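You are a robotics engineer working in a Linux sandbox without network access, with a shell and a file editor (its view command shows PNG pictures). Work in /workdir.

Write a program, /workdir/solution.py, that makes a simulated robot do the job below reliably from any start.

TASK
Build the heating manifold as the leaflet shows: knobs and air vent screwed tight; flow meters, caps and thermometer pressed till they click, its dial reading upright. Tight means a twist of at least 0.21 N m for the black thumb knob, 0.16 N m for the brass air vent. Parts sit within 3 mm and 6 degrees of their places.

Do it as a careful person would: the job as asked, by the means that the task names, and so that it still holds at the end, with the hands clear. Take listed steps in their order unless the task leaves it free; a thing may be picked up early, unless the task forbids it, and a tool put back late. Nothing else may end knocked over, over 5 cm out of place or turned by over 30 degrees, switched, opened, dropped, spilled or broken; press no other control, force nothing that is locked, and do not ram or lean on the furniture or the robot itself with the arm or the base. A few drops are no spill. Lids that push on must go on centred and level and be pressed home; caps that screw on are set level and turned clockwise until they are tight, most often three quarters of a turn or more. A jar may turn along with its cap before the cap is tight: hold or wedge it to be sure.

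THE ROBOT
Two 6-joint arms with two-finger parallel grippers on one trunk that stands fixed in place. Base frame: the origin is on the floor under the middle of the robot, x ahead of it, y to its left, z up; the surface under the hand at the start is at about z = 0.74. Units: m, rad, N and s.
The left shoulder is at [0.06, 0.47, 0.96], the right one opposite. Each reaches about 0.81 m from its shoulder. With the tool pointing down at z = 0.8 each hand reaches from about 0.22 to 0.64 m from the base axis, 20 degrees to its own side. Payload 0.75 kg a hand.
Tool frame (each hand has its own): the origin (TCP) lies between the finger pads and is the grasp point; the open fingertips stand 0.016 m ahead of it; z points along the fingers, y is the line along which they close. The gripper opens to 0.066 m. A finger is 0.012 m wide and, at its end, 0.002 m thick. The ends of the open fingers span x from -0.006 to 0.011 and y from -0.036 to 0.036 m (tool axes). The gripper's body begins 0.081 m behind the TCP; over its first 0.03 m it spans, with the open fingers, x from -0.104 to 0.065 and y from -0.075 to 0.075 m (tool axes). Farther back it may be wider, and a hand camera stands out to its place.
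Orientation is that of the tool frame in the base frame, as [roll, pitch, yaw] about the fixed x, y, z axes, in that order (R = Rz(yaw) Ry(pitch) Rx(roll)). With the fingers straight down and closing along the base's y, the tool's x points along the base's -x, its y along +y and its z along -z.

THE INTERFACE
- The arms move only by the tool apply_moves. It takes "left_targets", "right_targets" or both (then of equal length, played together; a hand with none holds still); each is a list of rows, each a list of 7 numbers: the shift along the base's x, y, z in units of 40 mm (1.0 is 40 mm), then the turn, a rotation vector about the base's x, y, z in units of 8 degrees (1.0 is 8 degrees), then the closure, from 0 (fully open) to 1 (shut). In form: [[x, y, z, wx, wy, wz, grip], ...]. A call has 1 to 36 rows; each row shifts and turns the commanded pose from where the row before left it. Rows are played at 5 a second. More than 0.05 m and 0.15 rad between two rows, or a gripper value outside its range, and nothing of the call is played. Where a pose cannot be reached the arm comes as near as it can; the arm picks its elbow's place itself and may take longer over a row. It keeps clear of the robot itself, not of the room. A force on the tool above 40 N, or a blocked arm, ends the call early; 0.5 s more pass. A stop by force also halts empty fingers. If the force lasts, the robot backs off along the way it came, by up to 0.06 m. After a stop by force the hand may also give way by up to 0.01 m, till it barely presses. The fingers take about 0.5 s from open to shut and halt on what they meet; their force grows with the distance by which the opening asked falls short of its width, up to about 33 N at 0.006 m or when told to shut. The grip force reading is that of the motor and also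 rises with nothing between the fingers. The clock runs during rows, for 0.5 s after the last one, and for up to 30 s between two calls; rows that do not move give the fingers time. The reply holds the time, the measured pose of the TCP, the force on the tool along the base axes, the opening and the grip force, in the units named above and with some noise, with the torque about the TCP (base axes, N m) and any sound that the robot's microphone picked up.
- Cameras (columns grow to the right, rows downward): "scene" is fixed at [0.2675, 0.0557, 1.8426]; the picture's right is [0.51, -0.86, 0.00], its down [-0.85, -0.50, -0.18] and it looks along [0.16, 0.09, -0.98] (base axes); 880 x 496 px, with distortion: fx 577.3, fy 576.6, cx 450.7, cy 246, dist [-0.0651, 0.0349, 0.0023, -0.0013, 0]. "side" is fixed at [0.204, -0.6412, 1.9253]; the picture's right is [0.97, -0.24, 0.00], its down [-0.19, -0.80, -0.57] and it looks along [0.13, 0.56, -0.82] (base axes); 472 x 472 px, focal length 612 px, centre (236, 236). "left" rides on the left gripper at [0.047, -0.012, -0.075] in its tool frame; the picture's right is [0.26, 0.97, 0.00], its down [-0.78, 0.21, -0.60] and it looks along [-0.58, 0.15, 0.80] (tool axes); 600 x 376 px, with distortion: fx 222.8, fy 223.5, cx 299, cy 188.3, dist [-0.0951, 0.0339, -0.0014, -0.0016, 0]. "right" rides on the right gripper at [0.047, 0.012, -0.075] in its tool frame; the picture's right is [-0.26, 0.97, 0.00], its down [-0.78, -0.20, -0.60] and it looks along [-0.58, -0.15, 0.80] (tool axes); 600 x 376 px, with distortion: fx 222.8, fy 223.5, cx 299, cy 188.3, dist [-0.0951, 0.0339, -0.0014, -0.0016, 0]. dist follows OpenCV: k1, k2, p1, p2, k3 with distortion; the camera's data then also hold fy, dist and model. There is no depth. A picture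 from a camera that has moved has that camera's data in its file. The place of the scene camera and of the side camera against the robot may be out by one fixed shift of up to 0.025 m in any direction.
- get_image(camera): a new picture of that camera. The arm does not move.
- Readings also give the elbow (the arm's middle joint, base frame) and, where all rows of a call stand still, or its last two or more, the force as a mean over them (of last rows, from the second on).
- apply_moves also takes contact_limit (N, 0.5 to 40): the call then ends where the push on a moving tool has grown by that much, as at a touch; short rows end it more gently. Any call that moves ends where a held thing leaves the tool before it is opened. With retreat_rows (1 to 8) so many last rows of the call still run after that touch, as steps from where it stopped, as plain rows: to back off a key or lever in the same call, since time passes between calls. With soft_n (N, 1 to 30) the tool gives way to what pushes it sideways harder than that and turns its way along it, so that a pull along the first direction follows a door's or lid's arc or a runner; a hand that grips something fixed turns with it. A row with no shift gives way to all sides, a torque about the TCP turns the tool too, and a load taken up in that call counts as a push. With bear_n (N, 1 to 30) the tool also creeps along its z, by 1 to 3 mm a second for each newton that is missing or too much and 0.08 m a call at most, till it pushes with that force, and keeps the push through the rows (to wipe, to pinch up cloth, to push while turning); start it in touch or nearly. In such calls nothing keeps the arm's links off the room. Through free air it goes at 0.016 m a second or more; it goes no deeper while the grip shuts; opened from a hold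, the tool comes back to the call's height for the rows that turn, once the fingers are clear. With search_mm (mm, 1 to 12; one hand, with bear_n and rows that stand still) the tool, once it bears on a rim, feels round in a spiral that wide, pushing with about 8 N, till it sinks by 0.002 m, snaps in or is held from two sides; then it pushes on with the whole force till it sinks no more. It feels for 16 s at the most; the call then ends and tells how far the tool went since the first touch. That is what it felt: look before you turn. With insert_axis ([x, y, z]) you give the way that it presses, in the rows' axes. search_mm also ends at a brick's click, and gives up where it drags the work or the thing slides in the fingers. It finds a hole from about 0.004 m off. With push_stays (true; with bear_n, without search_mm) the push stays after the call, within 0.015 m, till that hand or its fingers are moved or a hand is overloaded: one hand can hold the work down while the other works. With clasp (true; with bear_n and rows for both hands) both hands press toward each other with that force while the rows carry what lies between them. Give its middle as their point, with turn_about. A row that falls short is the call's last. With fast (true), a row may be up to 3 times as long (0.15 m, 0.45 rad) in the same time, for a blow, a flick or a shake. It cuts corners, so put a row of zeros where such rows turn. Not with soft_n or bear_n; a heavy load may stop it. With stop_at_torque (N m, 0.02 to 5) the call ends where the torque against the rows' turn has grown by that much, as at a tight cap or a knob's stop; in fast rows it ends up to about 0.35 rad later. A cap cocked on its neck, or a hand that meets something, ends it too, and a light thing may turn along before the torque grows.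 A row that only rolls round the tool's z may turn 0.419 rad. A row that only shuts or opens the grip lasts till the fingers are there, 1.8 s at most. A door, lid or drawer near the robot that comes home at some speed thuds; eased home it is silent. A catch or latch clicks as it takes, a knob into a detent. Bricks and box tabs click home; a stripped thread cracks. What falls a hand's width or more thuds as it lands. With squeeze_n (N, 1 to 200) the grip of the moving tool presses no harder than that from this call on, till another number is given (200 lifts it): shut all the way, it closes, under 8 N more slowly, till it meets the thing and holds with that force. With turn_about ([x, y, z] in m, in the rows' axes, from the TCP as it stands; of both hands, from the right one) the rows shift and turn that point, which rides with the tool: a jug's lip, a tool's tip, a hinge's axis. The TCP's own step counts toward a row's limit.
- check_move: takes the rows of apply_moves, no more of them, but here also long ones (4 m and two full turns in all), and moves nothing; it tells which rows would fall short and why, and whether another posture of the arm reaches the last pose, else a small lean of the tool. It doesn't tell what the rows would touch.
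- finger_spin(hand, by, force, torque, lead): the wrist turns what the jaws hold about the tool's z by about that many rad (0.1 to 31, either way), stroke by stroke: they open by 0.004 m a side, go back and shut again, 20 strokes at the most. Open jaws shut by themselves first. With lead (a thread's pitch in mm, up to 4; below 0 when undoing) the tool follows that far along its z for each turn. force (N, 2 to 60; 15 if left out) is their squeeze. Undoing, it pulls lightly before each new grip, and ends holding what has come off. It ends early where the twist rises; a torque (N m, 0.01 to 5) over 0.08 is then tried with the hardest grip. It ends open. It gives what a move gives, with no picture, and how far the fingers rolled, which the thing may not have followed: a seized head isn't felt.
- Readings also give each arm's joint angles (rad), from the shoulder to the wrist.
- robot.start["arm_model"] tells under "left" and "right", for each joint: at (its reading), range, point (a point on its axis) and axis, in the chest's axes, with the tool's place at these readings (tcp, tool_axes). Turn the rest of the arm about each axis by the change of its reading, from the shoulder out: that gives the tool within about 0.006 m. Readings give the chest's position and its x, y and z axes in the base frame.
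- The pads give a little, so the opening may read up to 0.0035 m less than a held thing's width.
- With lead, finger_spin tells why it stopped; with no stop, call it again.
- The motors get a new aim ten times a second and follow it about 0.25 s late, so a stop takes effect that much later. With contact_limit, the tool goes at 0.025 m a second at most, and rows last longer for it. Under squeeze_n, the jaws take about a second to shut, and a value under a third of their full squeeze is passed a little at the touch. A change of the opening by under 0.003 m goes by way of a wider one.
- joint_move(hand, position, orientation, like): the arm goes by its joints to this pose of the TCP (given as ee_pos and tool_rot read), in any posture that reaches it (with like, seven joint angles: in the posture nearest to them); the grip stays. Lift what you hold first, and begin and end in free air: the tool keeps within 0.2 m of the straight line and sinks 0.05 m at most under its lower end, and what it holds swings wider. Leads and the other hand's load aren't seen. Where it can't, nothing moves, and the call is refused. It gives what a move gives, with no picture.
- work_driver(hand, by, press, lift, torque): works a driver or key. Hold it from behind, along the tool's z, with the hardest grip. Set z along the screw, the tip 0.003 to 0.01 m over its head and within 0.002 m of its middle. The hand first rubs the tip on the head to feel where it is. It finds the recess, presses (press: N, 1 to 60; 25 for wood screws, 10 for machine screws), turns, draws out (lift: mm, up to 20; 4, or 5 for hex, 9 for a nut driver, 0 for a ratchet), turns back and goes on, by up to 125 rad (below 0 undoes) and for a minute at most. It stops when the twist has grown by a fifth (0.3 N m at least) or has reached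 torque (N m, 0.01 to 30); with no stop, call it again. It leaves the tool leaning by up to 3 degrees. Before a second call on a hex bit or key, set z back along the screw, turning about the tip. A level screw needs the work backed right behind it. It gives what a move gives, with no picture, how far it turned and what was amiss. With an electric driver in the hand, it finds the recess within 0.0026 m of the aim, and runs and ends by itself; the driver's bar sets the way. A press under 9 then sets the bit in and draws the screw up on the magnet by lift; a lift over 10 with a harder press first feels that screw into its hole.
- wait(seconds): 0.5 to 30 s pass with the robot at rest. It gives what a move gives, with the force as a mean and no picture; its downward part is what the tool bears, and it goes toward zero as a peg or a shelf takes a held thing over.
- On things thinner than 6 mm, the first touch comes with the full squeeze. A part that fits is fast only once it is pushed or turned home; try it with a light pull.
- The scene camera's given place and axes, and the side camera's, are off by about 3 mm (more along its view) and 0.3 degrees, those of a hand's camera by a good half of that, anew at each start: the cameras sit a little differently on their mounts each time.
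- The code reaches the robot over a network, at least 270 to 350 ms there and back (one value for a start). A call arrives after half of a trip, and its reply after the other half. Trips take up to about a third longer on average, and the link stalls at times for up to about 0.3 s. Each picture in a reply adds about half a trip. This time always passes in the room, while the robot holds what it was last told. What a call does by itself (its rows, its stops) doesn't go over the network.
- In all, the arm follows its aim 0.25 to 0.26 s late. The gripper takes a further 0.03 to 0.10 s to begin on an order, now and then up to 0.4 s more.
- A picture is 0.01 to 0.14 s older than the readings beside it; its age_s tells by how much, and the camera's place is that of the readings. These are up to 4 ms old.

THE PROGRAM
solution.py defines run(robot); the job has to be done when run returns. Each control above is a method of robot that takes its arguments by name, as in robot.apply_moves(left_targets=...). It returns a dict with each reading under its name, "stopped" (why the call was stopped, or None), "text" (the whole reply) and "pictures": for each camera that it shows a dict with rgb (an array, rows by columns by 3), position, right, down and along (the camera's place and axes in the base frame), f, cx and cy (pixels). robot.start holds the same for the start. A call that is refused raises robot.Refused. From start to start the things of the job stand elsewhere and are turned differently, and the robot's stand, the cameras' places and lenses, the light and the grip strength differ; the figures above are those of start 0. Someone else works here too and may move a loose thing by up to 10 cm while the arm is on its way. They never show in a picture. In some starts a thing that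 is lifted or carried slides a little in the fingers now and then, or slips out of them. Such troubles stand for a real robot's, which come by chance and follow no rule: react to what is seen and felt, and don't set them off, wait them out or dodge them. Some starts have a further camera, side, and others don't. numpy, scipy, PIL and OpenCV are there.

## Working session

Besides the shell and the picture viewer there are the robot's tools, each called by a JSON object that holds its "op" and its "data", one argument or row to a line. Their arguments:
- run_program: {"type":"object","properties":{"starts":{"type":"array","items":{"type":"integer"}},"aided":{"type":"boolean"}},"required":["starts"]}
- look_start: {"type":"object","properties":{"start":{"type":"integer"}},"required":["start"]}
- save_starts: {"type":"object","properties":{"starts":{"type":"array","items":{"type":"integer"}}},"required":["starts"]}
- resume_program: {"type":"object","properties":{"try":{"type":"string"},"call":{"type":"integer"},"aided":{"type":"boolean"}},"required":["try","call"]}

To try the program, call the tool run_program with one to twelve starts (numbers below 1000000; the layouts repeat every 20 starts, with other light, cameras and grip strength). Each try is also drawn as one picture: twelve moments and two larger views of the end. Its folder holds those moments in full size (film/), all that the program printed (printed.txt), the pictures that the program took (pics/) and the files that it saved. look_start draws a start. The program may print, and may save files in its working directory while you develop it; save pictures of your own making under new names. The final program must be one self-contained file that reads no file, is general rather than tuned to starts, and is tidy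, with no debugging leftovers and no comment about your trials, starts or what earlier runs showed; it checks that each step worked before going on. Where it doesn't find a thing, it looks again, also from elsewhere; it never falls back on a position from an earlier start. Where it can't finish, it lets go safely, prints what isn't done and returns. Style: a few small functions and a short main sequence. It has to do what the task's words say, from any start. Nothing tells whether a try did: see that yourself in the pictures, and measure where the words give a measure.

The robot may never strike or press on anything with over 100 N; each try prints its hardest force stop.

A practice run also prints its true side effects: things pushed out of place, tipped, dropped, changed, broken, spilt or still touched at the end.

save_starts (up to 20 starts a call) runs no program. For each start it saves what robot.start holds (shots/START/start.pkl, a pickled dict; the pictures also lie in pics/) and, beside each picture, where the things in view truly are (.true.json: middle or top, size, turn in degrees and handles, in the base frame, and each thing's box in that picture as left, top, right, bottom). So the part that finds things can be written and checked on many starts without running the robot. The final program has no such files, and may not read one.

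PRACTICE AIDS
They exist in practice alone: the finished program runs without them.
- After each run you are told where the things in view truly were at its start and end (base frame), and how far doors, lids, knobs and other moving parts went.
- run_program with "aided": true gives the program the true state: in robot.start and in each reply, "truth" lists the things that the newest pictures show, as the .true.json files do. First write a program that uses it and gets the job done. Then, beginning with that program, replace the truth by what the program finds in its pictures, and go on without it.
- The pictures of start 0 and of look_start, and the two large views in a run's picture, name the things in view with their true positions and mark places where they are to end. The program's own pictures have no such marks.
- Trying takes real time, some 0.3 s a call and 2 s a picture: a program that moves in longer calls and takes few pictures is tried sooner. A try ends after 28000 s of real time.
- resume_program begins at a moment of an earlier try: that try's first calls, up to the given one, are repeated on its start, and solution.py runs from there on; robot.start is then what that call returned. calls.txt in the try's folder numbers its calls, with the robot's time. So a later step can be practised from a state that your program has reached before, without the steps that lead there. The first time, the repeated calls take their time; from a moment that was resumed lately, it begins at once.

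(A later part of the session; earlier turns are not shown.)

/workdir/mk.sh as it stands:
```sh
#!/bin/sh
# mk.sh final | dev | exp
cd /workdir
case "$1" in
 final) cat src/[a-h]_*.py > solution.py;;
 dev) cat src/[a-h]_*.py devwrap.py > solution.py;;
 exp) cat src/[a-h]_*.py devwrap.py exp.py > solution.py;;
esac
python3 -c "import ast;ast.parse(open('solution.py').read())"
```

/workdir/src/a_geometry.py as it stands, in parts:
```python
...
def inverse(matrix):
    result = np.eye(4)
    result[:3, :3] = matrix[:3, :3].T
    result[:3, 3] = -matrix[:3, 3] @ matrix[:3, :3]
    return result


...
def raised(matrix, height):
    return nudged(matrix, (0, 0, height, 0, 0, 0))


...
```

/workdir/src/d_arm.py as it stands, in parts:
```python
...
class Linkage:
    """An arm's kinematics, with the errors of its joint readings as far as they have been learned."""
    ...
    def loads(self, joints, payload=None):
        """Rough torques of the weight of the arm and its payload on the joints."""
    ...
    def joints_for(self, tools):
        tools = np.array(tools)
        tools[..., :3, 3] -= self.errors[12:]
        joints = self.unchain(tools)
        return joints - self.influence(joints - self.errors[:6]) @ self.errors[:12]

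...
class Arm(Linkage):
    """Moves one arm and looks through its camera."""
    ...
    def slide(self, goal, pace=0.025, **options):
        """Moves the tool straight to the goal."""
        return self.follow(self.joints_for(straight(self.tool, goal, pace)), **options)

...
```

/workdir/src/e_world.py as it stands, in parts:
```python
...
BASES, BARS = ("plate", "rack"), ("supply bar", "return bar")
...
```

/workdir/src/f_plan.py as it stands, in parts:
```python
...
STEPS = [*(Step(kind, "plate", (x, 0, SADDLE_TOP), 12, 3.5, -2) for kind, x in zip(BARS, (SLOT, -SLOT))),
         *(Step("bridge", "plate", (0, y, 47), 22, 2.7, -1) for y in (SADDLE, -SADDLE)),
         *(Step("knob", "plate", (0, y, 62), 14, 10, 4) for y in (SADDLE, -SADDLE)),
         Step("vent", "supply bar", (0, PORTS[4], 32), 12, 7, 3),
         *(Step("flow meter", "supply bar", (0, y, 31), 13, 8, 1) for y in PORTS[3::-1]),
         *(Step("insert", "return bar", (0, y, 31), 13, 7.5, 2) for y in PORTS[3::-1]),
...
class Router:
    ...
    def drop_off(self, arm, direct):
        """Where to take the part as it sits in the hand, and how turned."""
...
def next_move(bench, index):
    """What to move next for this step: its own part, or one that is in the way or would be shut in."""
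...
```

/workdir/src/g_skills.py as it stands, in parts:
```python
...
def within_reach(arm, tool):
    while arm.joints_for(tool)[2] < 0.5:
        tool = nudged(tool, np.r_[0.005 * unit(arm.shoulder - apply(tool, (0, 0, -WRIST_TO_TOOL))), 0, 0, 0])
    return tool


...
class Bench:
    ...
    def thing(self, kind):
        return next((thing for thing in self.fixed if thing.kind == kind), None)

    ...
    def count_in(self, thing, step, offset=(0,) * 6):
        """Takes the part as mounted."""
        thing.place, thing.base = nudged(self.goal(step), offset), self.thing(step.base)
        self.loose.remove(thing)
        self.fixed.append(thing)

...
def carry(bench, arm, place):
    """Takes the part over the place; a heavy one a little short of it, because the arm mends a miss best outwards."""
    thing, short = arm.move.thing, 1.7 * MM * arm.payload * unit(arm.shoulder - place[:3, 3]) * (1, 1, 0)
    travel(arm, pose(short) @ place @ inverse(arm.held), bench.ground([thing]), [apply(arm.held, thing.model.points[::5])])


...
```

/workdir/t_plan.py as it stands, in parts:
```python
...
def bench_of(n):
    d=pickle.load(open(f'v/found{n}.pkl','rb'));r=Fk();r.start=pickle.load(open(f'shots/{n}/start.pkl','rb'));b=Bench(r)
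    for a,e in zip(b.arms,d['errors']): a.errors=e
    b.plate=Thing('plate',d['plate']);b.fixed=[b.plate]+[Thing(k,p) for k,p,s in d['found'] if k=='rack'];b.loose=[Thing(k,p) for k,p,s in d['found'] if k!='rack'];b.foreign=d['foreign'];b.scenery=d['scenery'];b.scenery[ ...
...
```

```bash
cd /workdir; cat > t_lag.py <<'E'
import sys;A=sys.argv[1:];sys.argv=sys.argv[:1]
exec(open('t_plan.py').read().split("if __name__")[0])
LAG=[0];_ws=Linkage.with_shoulder
def ws(s,j,sh): LAG.append(sh-j[1]);return _ws(s,j,sh)
Linkage.with_shoulder=ws
def steer(s,path,still=2,**o): s.joints=np.array(path[-1])
Arm.steer=steer
for n in A:
    b=bench_of(n);out=[]
    for i in (0,1):
        for _ in range(8):
            m=next_move(b,i);a=m.arm;a.move,a.held=m,inverse(m.grip);place,turn=m.router.drop_off(a,m.direct)
            if m.thing.kind in BARS:
                a.payload=6;a.opening=21;a.gap=0;a.joints=a.joints_for(m.thing.place@m.grip);l0=abs(a.loads(a.joints)[1]);LAG[:]=[0]
                a.slide(within_reach(a,raised(a.tool,.05)),.012);carry(b,a,raised(place@turn,.052 if place is m.router.goal else .035))
                out.append('%d:c%.0f load%.1f->%.1f lag%.2f'%(i,m.cost,l0,abs(a.loads(a.joints)[1]),max(LAG)));a.payload=0
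            m.thing.place=place@turn
            if place is m.router.goal: b.count_in(m.thing,STEPS[i]);break
    print(n,*out,flush=True)
E
(python3 t_lag.py 120 121 122 123 124 125 126 127 128 129 > /tmp/o1 2>&1 &  python3 t_lag.py 130 131 132 133 134 135 136 137 138 139 > /tmp/o2 2>&1; wait); cat /tmp/o1 /tmp/o2
```

```text
120 0:c1 load11.7->15.2 lag0.00 1:c0 load12.5->14.5 lag0.00
121 0:c6 load13.5->11.1 lag0.00 0:c1 load13.3->15.0 lag0.00 1:c0 load12.6->14.3 lag0.00
122 0:c1 load12.8->15.0 lag0.00 1:c0 load11.9->14.5 lag0.00
123 0:c2 load13.9->15.3 lag0.00 1:c0 load12.2->14.8 lag0.00
124 0:c1 load12.5->15.0 lag0.00 1:c0 load12.4->14.5 lag0.00
125 0:c1 load12.3->14.9 lag0.00 1:c3 load13.8->14.5 lag0.00
126 0:c1 load12.6->14.9 lag0.00 1:c0 load11.7->14.4 lag0.00
127 0:c1 load13.2->15.0 lag0.00 1:c0 load13.5->14.5 lag0.00
128 0:c1 load11.8->15.0 lag0.00 1:c0 load11.9->14.5 lag0.00
129 0:c0 load11.9->14.4 lag0.00 1:c0 load10.9->14.0 lag0.00
130 0:c1 load12.3->14.9 lag0.00 1:c0 load13.1->14.2 lag0.00
131 0:c1 load12.2->15.0 lag0.00 1:c0 load12.9->14.4 lag0.00
132 0:c1 load12.5->14.9 lag0.00 1:c0 load12.1->14.5 lag0.00
133 0:c6 load12.8->13.9 lag0.00 0:c3 load11.8->15.4 lag0.00 1:c0 load11.8->14.9 lag0.00
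134 0:c1 load12.1->15.1 lag0.00 1:c0 load11.1->14.4 lag0.00
135 0:c1 load13.6->14.8 lag0.00 1:c0 load11.6->14.5 lag0.00
136 0:c1 load13.0->15.0 lag0.00 1:c0 load11.5->14.4 lag0.00
137 0:c3 load13.9->15.0 lag0.06 1:c0 load13.0->14.5 lag0.00
138 0:c10 load14.0->8.7 lag0.00 0:c3 load8.6->15.4 lag0.00 1:c0 load12.3->14.9 lag0.00
139 0:c0 load11.0->14.8 lag0.00 1:c0 load11.1->14.2 lag0.00
```

```bash
cd /workdir; sh mk.sh final; wc -l solution.py; awk 'length>128' solution.py; python3 - <<'E'
import ast,re,collections
s=open('/workdir/solution.py').read();t=ast.parse(s)
names=[n.name for n in ast.walk(t) if isinstance(n,(ast.FunctionDef,ast.ClassDef))]+[x.id for n in t.body if isinstance(n,ast.Assign) for x in ast.walk(n.targets[0]) if isinstance(x,ast.Name)]
print([n for n in names if len(re.findall(r'\b'+n+r'\b',s))<2]); print(re.findall(r'open\(|import \w+',s))
E
sed -n 135,200p src/a_geometry.py; cat src/c_vision.py; cp -r src keep/src_040
```

```text
1929 solution.py
['run']
['import collections', 'import contextlib', 'import functools', 'import itertools', 'import cv2', 'import numpy', 'import Rotation']


class Model:
    """Convex prisms, each (colour, lower ring, upper ring), with points sampled along their edges."""

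    def __init__(self, solids, spacing=2.0):
        self.solids = solids
        planes, samples, self.first_plane = [], [], []
        for index, (colour, lower, upper) in enumerate(solids):
            sides = unit(np.cross(np.roll(lower, -1, 0) - lower, upper - lower))
            bottom = -unit(np.cross(lower, np.roll(lower, -1, 0)).sum(0))
            top = unit(np.cross(upper, np.roll(upper, -1, 0)).sum(0))
            self.first_plane.append(len(planes))
            planes += [np.r_[n, -n @ p * MM] for n, p in zip([*sides, bottom, top], [*lower, lower[0], upper[0]])]
            for i in range(len(lower)):
                for a, b, faces, sharp in ((lower[i - 1], lower[i], (bottom, sides[i - 1]), True),
                                           (upper[i - 1], upper[i], (top, sides[i - 1]), True),
                                           (lower[i], upper[i], (sides[i - 1], sides[i]), len(lower) < 8)):
                    count = int(np.linalg.norm(b - a) / spacing + 0.877) or 1
                    samples += [np.r_[(a + (b - a) * (k + 0.5) / count) * MM, (b - a) / count * MM, *faces,
                                      sharp, colour, index] for k in range(count)]
        self.planes = np.array(planes, np.float32)
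        samples = np.array(samples)
        colours = np.array([solid[0] for solid in solids])
        touching = (self.depths(samples[:, :3]) < 0.05 * MM) & (samples[:, 14:] != np.arange(len(solids)))
        samples = samples[~(touching & (samples[:, 13:14] == colours)).any(1)]
        self.points, self.spans, self.face_a, self.face_b = (samples[:, i:i + 3] for i in (0, 3, 6, 9))
        self.sharp, self.colour = samples[:, 12] > 0, samples[:, 13].astype(int)
        self.corners = np.vstack([ring for solid in solids for ring in solid[1:]]) * MM
        self.feet = np.vstack([ring for solid in solids for ring in solid[1:] if np.ptp(ring, axis=0).max() > 8]) * MM
        self.middle = (self.corners.min(0) + self.corners.max(0)) / 2
        self.core = np.vstack([0.6 * ring + 0.2 * (solid[1] + solid[2]).mean(0) for solid in solids for ring in solid[1:]]) * MM

    def posed(self, place):
        """Each solid's colour and corners at this pose, the highest last."""
        solids = [(colour, apply(place, np.vstack(rings) * MM)) for colour, *rings in self.solids]
        return sorted(solids, key=lambda solid: solid[1][:, 2].max())

    def paint(self, shape, project, place, below=np.inf):
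        """A picture of the colours of the solids that begin below this height."""
        canvas = np.full(shape, NOTHING, np.uint8)
        for colour, corners in self.posed(place):
            if corners[:, 2].min() < below:
                fill(canvas, project(corners), colour)
        return canvas

    def heights(self, points):
        return np.asarray(points, np.float32) @ self.planes[:, :3].T + self.planes[:, 3]

    def depths(self, points):
        """About how far each point lies outside each solid."""
        return np.maximum.reduceat(self.heights(points), self.first_plane, axis=1)

    def hides(self, points, eye, margin=-0.3 * MM):
        """Which points cannot be seen from the eye."""
        start, end = self.heights(points) - margin, self.heights(eye) - margin
        with np.errstate(divide="ignore", invalid="ignore"):
            crossing = start / (start - end)
        enter = np.maximum.reduceat(np.where(start > 0, np.where(end > 0, 2, crossing), 0), self.first_plane, axis=1)
        leave = np.minimum.reduceat(np.where((start <= 0) & (end > 0), crossing, 1), self.first_plane, axis=1)
        return (enter < leave).any(1)


# ---------------------------------------------------------------- pictures and edge fitting

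# For each colour: how its outline shows in log red, green and blue (inside minus outside), and
# how much a mere step in brightness counts.
CONTRAST = np.array([(-0.7, 0, 0.7), (1.1, -1.1, 0), (0.3, 1.2, -1.5), (-1.3, 0, 1.3), (-0.6, 0.4, 1.0),
                     (-1.0, -0.4, 0.7), (0.8, 0.8, -0.6)])
SHADING = np.array([0.15, 0.15, 0.25, 0.8, 0.3, 0.3, 0.3])

CELL = 2 * MM
GRID = np.stack(np.meshgrid(np.arange(0.12, 0.82, CELL), np.arange(-0.46, 0.70, CELL), indexing="ij"), -1)


def level(height):
    """Every fifth of the grid's points, at so many millimetres above the bench."""
    return np.insert(GRID[2::5, 2::5], 2, BENCH + height * MM, axis=2)


class View:
    """A picture with its lens and the believed pose of its camera."""

    def __init__(self, picture, camera, occluders=()):
        self.picture, self.camera, self.occluders = picture, camera, list(occluders)
        self.focal = np.array([picture["f"], picture.get("fy", picture["f"])])
        self.centre = np.array([picture["cx"], picture["cy"]])
        self.distortion = np.array(picture.get("dist", np.zeros(5)), float)
        self.size = np.array(picture["rgb"].shape[1::-1])
        self.logs = np.log(picture["rgb"].astype(np.float32) + 14)

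    def project(self, points):
        local = apply(inverse(self.camera), points)
        flat = np.clip(local[..., :2] / np.maximum(local[..., 2:], 1e-3), -3, 3)
        x, y = flat[..., 0], flat[..., 1]
        k1, k2, p1, p2, k3 = self.distortion
        r2 = x * x + y * y
        scale = 1 + r2 * (k1 + r2 * (k2 + r2 * k3))
        bent = np.stack([x * scale + 2 * p1 * x * y + p2 * (r2 + 2 * x * x),
                         y * scale + 2 * p2 * x * y + p1 * (r2 + 2 * y * y)], -1)
        return self.centre + self.focal * bent

    def sees(self, points):
        pixels = self.project(points)
        seen = ((pixels > 3) & (pixels < self.size - 4)).all(1)
        for model, place in self.occluders:
            back = inverse(place)
            seen[seen] = ~model.hides(apply(back, points[seen]), apply(back, self.camera[:3, 3]), 0.4 * MM)
        return seen

    def sample(self, points):
        """The logarithms of red, green and blue at a table of points."""
        return cv2.remap(self.logs, np.float32(self.project(points)), None, cv2.INTER_LINEAR)

    def sharpness(self, points):
        """How well a level patch at each point shows."""
        sight = self.camera[:3, 3] - points
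        return self.sees(points) * (self.focal[0] * MM * sight[:, 2] / (sight * sight).sum(1)) ** 2

    def materials(self):
        """How much, up to 255, each pixel looks like each of the colours, judged against the bench's brown."""
        points = level(0).reshape(-1, 3)
        column, row = self.project(points[self.sees(points)]).astype(int).T
        samples = self.logs[row, column]
        warmth = samples[:, 0] - samples[:, 2]
        bench = np.median(samples[warmth >= np.median(warmth)], axis=0)
        red, green, blue = cv2.split(self.logs - bench)
        cold, light = blue - red, (red + green + blue) / 3
        is_blue = ramp(cold, 0.58, 0.82) * ramp(-red, -0.35, -0.15)
        pale, bright = ramp(cold, 0.12, 0.3) * (1 - is_blue), ramp(light, 0.05, 0.35)
        return np.uint8(255 * np.array([
            is_blue, ramp(red - 1.3 * green + 0.3 * blue, 0.12, 0.28), ramp(1.8 * green - 0.8 * red - blue, 0.1, 0.24),
            pale * (0.7 + 0.3 * bright), pale * (0.3 + 0.7 * bright), pale * (1 - 0.6 * bright),
            ramp(light, 0.1, 0.3) * ramp(-cold, -0.1, 0.02)]))

    def slopes(self, low, high, mixes, blur):
        """Gradients (x + iy) of mixes of the colours within a window, scaled to the height of a step."""
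        smooth = cv2.GaussianBlur(self.logs[low[1]:high[1], low[0]:high[0]], (0, 0), blur)
        mixed = [cv2.transform(smooth, mix[None] * 1.25 * np.hypot(blur, 0.9)) for mix in mixes]
        gradients = [cv2.merge([cv2.Sobel(one, -1, dx, 1 - dx, ksize=1) for dx in (1, 0)]) for one in mixed]
        return np.array(gradients).view(np.complex64)


class Outline:
    """The edge points of a posed model that a view can see, and how they move with the pose."""

    def __init__(self, view, model, place, most=500):
        eye = apply(inverse(place), view.camera[:3, 3])
        sight = eye - model.points
        front_a, front_b = (sight * model.face_a).sum(1) > 0, (sight * model.face_b).sum(1) > 0
        index = np.flatnonzero((front_a != front_b) | (front_a & model.sharp))
        points = apply(place, model.points[index])
        pixels = view.project(points)
        along = view.project(points + model.spans[index] @ place[:3, :3].T) - pixels
        framed = ((pixels > 3) & (pixels < view.size - 4)).all(1)
        length = np.linalg.norm(along, axis=1) * framed
        self.stride = max(1.5, length.sum() / (2 * most))
        pick = np.flatnonzero(np.diff(np.floor(np.cumsum(length) / self.stride), prepend=0) > 0)
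        pick = pick[~model.hides(model.points[index[pick]], eye)]
        seen = view.sees(points[pick])
        self.share = framed.mean() * seen.sum() / max(len(seen), 1)
        pick = pick[seen]
        self.index, points, along = index[pick], points[pick], unit(along[pick])
        self.pixels = view.project(points)
        shifts = np.stack([view.project(points + 1e-5 * axis) - self.pixels for axis in np.eye(3)], -1) / 1e-5
        self.motion = np.concatenate([shifts, np.cross((points - place[:3, 3])[:, None], shifts)], -1)
        outward = np.cross(model.spans[self.index], sight[self.index])
        outward *= np.sign((outward * (model.face_a + model.face_b)[self.index]).sum(1))[:, None]
        normals = along[:, ::-1] * (1, -1)
        self.normals = normals * np.sign(np.einsum("ni,nij,nj->n", normals, shifts, outward @ place[:3, :3].T))[:, None]
        self.colour = model.colour[self.index]
        self.rim = (front_a != front_b)[self.index]
        self.weight = np.where(self.rim, 1.0, 0.4)

    def strength(self, view, steps, blur):
        """For each step of the pose, how much the picture looks like the outline's edges there."""
        motion, steps = np.float32(self.motion), np.float32(steps)
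        column, row = (np.int32(np.clip(steps @ motion[:, k].T + np.float32(self.pixels[:, k] + 0.5), 0, int(view.size[k]) - 1))
                       for k in (0, 1))
        low = np.maximum(np.array([column.min(), row.min()]) - 3 * blur, 0)
        colours, channel = np.unique(self.colour, return_inverse=True)
        slopes = view.slopes(low, np.array([column.max(), row.max()]) + 3 * blur, [np.full(3, 1 / 3), *CONTRAST[colours]], blur)
        cell, across = (row - int(low[1])) * slopes.shape[2] + column - int(low[0]), np.complex64(self.normals @ (1, -1j))
        shade = np.abs((slopes.take(cell) * across).real) * np.float32(np.where(self.rim, SHADING[self.colour], 1))
        colour = np.maximum(-(slopes.take(cell + np.int32(channel + 1) * slopes[0].size) * across).real, 0) * self.rim
        return np.tanh(1.5 * (colour + shade)) @ np.float32(self.weight / self.weight.sum())

    def profiles(self, view, offsets):
        """Edge strength, interpolated, at these distances along each point's normal."""
        grid = (self.pixels[:, None] + offsets[:, None] * self.normals[:, None]).astype(np.float32)
        rise = np.gradient(cv2.remap(view.logs, grid, None, cv2.INTER_CUBIC, borderMode=cv2.BORDER_REPLICATE), offsets, axis=1)
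        rise = cv2.GaussianBlur(rise, (9, 1), 2)
        colour = np.maximum(-np.einsum("nsc,nc->ns", rise, CONTRAST[self.colour]), 0)
        shade = np.abs(rise.mean(2))
        return 3 * np.where(self.rim[:, None], colour + SHADING[self.colour, None] * shade, shade)

    def offsets(self, view, reach):
        """For each point, the distance to the likeliest edge near it and that edge's weight."""
        steps = np.arange(-2 * reach - 1.5, 2 * reach + 1.6, 0.25)
        profile = self.profiles(view, steps)
        peaks = (profile >= np.roll(profile, 1, 1)) & (profile > np.roll(profile, -1, 1))
        peaks[:, [0, -1]] = False
        merit = peaks * np.tanh(1.5 * profile) * np.exp(-0.5 * (steps / reach) ** 2)
        best = np.clip(merit.argmax(1), 1, len(steps) - 2)
        before, at, after = (profile[np.arange(len(best)), best + k] for k in (-1, 0, 1))
        fine = np.clip(0.5 * (after - before) / np.maximum(2 * at - before - after, 1e-6), -0.5, 0.5)
        return steps[best] + 0.25 * fine, merit.max(1) * self.weight


class Fit:
    """A model's pose in a view: the score tells how well its edges show, the share how much of it is in sight."""

    def __init__(self, view, model, guess, prior):
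        self.view, self.model, self.guess = view, model, guess
        self.place, self.prior = guess, prior + 1e-10 * np.eye(6)
        self.score, self.share, self.information = 0.0, 0.0, np.zeros((6, 6))
        if self.search():
            self.polish()

    def search(self, draws=1500):
        """Draws poses from the prior and narrows down on the best of them, from blurred edges to sharp ones."""
        random = np.random.default_rng(0)
        root, stiffness = np.linalg.cholesky(self.prior), np.linalg.inv(self.prior)
        steps, centre = None, np.zeros(6)
        for _ in range(8):
            outline = Outline(self.view, self.model, nudged(self.guess, centre), 110)
            if len(outline.index) < 12:
                return False
            moves = outline.motion.reshape(-1, 6) / np.sqrt(len(outline.index))
            if steps is None:
                width = np.linalg.norm(moves @ root)
                blur = 4 if width > 14 else 2 if width > 5 else 1
                steps = 1.3 * random.standard_normal((draws * (4 if width > 14 else 1), 6)) @ root.T
                steps[0] = 0
            else:
                cloud = np.linalg.inv(np.linalg.cholesky(stiffness + moves.T @ moves * 6 / blur ** 2))
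                steps = np.vstack([steps, np.repeat(steps, 15, 0) + random.standard_normal((15 * len(steps), 6)) @ cloud])
            merit = outline.strength(self.view, steps - centre, blur) - 0.002 * (steps @ stiffness * steps).sum(1)
            steps = steps[np.argsort(-merit)[:30]]
            settled = np.linalg.norm(moves @ (steps[0] - centre)) < blur
            centre = steps[0]
            if settled and blur == 1:
                break
            blur = max(1, blur // 2) if settled else blur
        self.place = nudged(self.guess, centre)
        return True

    def polish(self):
        """Gauss-Newton steps on the distances to the nearest edges."""
        stiffness = np.linalg.inv(self.prior)
        for reach in (1.8, 1.3, 1.0, 0.8, 0.8):
            outline = Outline(self.view, self.model, self.place)
            if len(outline.index) < 12:
                return
            offsets, weights = outline.offsets(self.view, reach)
            slopes = np.einsum("ni,nij->nj", outline.normals, outline.motion)
            weighted = slopes.T * weights * min(1.0, outline.stride / 8) / 0.5 ** 2
            self.information = weighted @ slopes
            pull = weighted @ offsets - stiffness @ difference(self.place, self.guess)
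            self.place = nudged(self.place, np.linalg.solve(self.information + stiffness, pull))
        self.score = weights.sum() / outline.weight.sum()
        self.share = outline.share
```

{"op": "run_program", "data": {
  "starts": [263,271,278]
}}

```text
start 263: the program ran to its end; ended at 2697 s after 1204 calls; force stops 0; side effects: none; picture: runs/040_start263/film.png
truly, at the start (base frame, m): red-banded supply bar middle [0.394, 0.005, 0.762], turned -82.0 degrees; blue-banded return bar middle [0.306, 0.05, 0.762], turned -90.0 degrees; clamp bridge middle [0.276, -0.23, 0.747], turned -30.0 degrees; clamp bridge middle [0.52, -0.241, 0.747], turned 97.0 degrees; brass valve insert middle [0.405, 0.402, 0.754], turned 64.0 degrees; brass valve insert middle [0.332, 0.383, 0.754], turned -138.0 degrees; brass valve insert middle [0.374, 0.172, 0.754], turned 180.0 degrees; brass valve insert middle [0.475, 0.452, 0.754], turned 6.0 degrees; black thumb knob middle [0.445, -0.176, 0.749], turned -81.0 degrees; black thumb knob middle [0.384, -0.259, 0.749], turned 173.0 degrees; flow meter middle [0.38, 0.409, 0.75], turned -14.0 degrees; blue valve cap middle [0.626, -0.181, 0.757], turned -179.0 degrees; flow meter middle [0.532, 0.43, 0.769], turned -173.0 degrees; blue valve cap middle [0.577, -0.142, 0.757], turned 128.0 degrees; flow meter middle [0.643, 0.345, 0.769], turned 153.0 degrees; blue valve cap middle [0.524, -0.159, 0.757], turned -115.0 degrees
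truly, at the end (base frame, m): red-banded supply bar middle [0.556, 0.051, 0.786], turned -90.0 degrees; blue-banded return bar middle [0.481, 0.05, 0.786], turned -90.0 degrees; clamp bridge middle [0.526, 0.172, 0.794], turned 90.0 degrees; clamp bridge middle [0.526, -0.073, 0.794], turned 90.0 degrees; brass valve insert middle [0.489, 0.05, 0.809], turned -26.0 degrees; brass valve insert middle [0.489, 0.092, 0.809], turned 128.0 degrees; brass valve insert middle [0.489, 0.008, 0.809], turned 80.0 degrees; brass valve insert middle [0.489, 0.134, 0.809], turned -78.0 degrees; black thumb knob middle [0.526, 0.172, 0.811], turned -74.0 degrees; black thumb knob middle [0.526, -0.072, 0.811], turned -144.0 degrees; flow meter middle [0.563, 0.135, 0.824], turned -125.0 degrees; blue valve cap middle [0.489, 0.008, 0.812], turned -161.0 degrees; flow meter middle [0.563, 0.009, 0.824], turned 28.0 degrees; blue valve cap middle [0.489, 0.134, 0.812], turned 96.0 degrees; flow meter middle [0.563, 0.051, 0.824], turned 86.0 degrees; blue valve cap middle [0.489, 0.092, 0.812], turned -152.0 degrees
Step 13, insert: stopped in row 8 (left hand): the held thing left the tool; the commanded pose is now the measured one
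Step 20, thermometer: stopped in row 8 (right hand): the held thing left the tool; the commanded pose is now the measured one
The manifold is built.

start 271: the program ran to its end; ended at 2302 s after 1066 calls; force stops 0; side effects: none; picture: runs/040_start271/film.png
truly, at the start (base frame, m): red-banded supply bar middle [0.327, 0.054, 0.762], turned -88.0 degrees; blue-banded return bar middle [0.242, 0.008, 0.762], turned -87.0 degrees; clamp bridge middle [0.276, -0.286, 0.747], turned -4.0 degrees; clamp bridge middle [0.424, -0.185, 0.747], turned 95.0 degrees; brass valve insert middle [0.609, 0.243, 0.754], turned -178.0 degrees; brass valve insert middle [0.318, 0.426, 0.754], turned -57.0 degrees; brass valve insert middle [0.258, 0.187, 0.754], turned -58.0 degrees; brass valve insert middle [0.607, 0.116, 0.754], turned 60.0 degrees; black thumb knob middle [0.586, -0.118, 0.749], turned 112.0 degrees; black thumb knob middle [0.529, -0.164, 0.749], turned 84.0 degrees; flow meter middle [0.372, 0.087, 0.761], turned -18.0 degrees; blue valve cap middle [0.496, -0.235, 0.757], turned 173.0 degrees; flow meter middle [0.497, 0.451, 0.769], turned 35.0 degrees; blue valve cap middle [0.606, -0.344, 0.757], turned 152.0 degrees; flow meter middle [0.5, 0.406, 0.769], turned -128.0 degrees; blue valve cap middle [0.441, -0.31, 0.757], turned 124.0 degrees
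truly, at the end (base frame, m): red-banded supply bar middle [0.506, 0.051, 0.786], turned -90.0 degrees; blue-banded return bar middle [0.431, 0.05, 0.786], turned -90.0 degrees; clamp bridge middle [0.476, -0.073, 0.794], turned 90.0 degrees; clamp bridge middle [0.476, 0.172, 0.794], turned -90.0 degrees; brass valve insert middle [0.439, 0.008, 0.809], turned 153.0 degrees; brass valve insert middle [0.439, 0.092, 0.809], turned -97.0 degrees; brass valve insert middle [0.439, 0.05, 0.809], turned -8.0 degrees; brass valve insert middle [0.438, 0.134, 0.809], turned 71.0 degrees; black thumb knob middle [0.476, -0.072, 0.811], turned 7.0 degrees; black thumb knob middle [0.476, 0.172, 0.811], turned 127.0 degrees; flow meter middle [0.513, 0.009, 0.824], turned 115.0 degrees; blue valve cap middle [0.439, 0.134, 0.812], turned -49.0 degrees; flow meter middle [0.513, 0.093, 0.824], turned -25.0 degrees; blue valve cap middle [0.439, 0.05, 0.812], turned -138.0 degrees; flow meter middle [0.513, 0.051, 0.824], turned 162.0 degrees; blue valve cap middle [0.439, 0.092, 0.812], turned 36.0 degrees
The manifold is built.

start 278: the program ran to its end; ended at 2477 s after 1133 calls; force stops 0; side effects: none; picture: runs/040_start278/film.png
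truly, at the start (base frame, m): red-banded supply bar middle [0.422, -0.001, 0.762], turned 90.0 degrees; blue-banded return bar middle [0.306, 0.05, 0.762], turned -90.0 degrees; clamp bridge middle [0.275, -0.264, 0.747], turned 18.0 degrees; clamp bridge middle [0.481, -0.198, 0.747], turned 0.0 degrees; brass valve insert middle [0.262, 0.321, 0.754], turned -60.0 degrees; brass valve insert middle [0.616, 0.381, 0.754], turned -137.0 degrees; brass valve insert middle [0.367, 0.063, 0.754], turned 151.0 degrees; brass valve insert middle [0.675, 0.122, 0.754], turned -166.0 degrees; black thumb knob middle [0.535, -0.167, 0.749], turned 159.0 degrees; black thumb knob middle [0.658, -0.129, 0.749], turned 100.0 degrees; flow meter middle [0.255, 0.031, 0.769], turned 118.0 degrees; blue valve cap middle [0.341, -0.299, 0.757], turned 12.0 degrees; flow meter middle [0.42, 0.213, 0.769], turned 26.0 degrees; blue valve cap middle [0.7, -0.277, 0.757], turned -86.0 degrees; flow meter middle [0.466, 0.381, 0.769], turned 175.0 degrees; blue valve cap middle [0.595, -0.236, 0.757], turned 25.0 degrees
truly, at the end (base frame, m): red-banded supply bar middle [0.556, 0.049, 0.786], turned -90.0 degrees; blue-banded return bar middle [0.482, 0.05, 0.786], turned -90.0 degrees; clamp bridge middle [0.525, -0.073, 0.794], turned -89.0 degrees; clamp bridge middle [0.527, 0.172, 0.794], turned 90.0 degrees; brass valve insert middle [0.489, 0.093, 0.809], turned 20.0 degrees; brass valve insert middle [0.489, 0.008, 0.809], turned -177.0 degrees; brass valve insert middle [0.489, 0.051, 0.809], turned 160.0 degrees; brass valve insert middle [0.489, 0.135, 0.809], turned -123.0 degrees; black thumb knob middle [0.526, 0.172, 0.811], turned 156.0 degrees; black thumb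 knob middle [0.526, -0.072, 0.811], turned 24.0 degrees; flow meter middle [0.563, 0.091, 0.824], turned -171.0 degrees; blue valve cap middle [0.489, 0.134, 0.812], turned -178.0 degrees; flow meter middle [0.563, 0.133, 0.824], turned -4.0 degrees; blue valve cap middle [0.489, 0.092, 0.812], turned -28.0 degrees; flow meter middle [0.563, 0.007, 0.824], turned -6.0 degrees; blue valve cap middle [0.489, 0.008, 0.812], turned 66.0 degrees
The manifold is built.
```

```bash
cd /workdir; ls runs/040_start263 runs/040_start263/film; ls runs/040_start263/pics | sort -n | tail -4; tail -8 runs/040_start263/calls.txt | cut -c1-200
```

```text
runs/040_start263:
calls.txt
film
film.png
pics
printed.txt
solution.py

runs/040_start263/film:
00_0s.png
01_54s.png
02_104s.png
03_272s.png
04_431s.png
05_675s.png
06_930s.png
07_1153s.png
08_1431s.png
09_1962s.png
10_2348s.png
11_2697s.png
1253_right.json
1253_right.png
1271_right.json
1271_right.png
1197 2680.8 s apply_moves
1198 2682.6 s apply_moves
1199 2684.4 s apply_moves
1200 2685.8 s apply_moves
1201 2687.1 s apply_moves
1202 2688.9 s apply_moves
1203 2689.2 s get_image
1204 2697.0 s apply_moves
```

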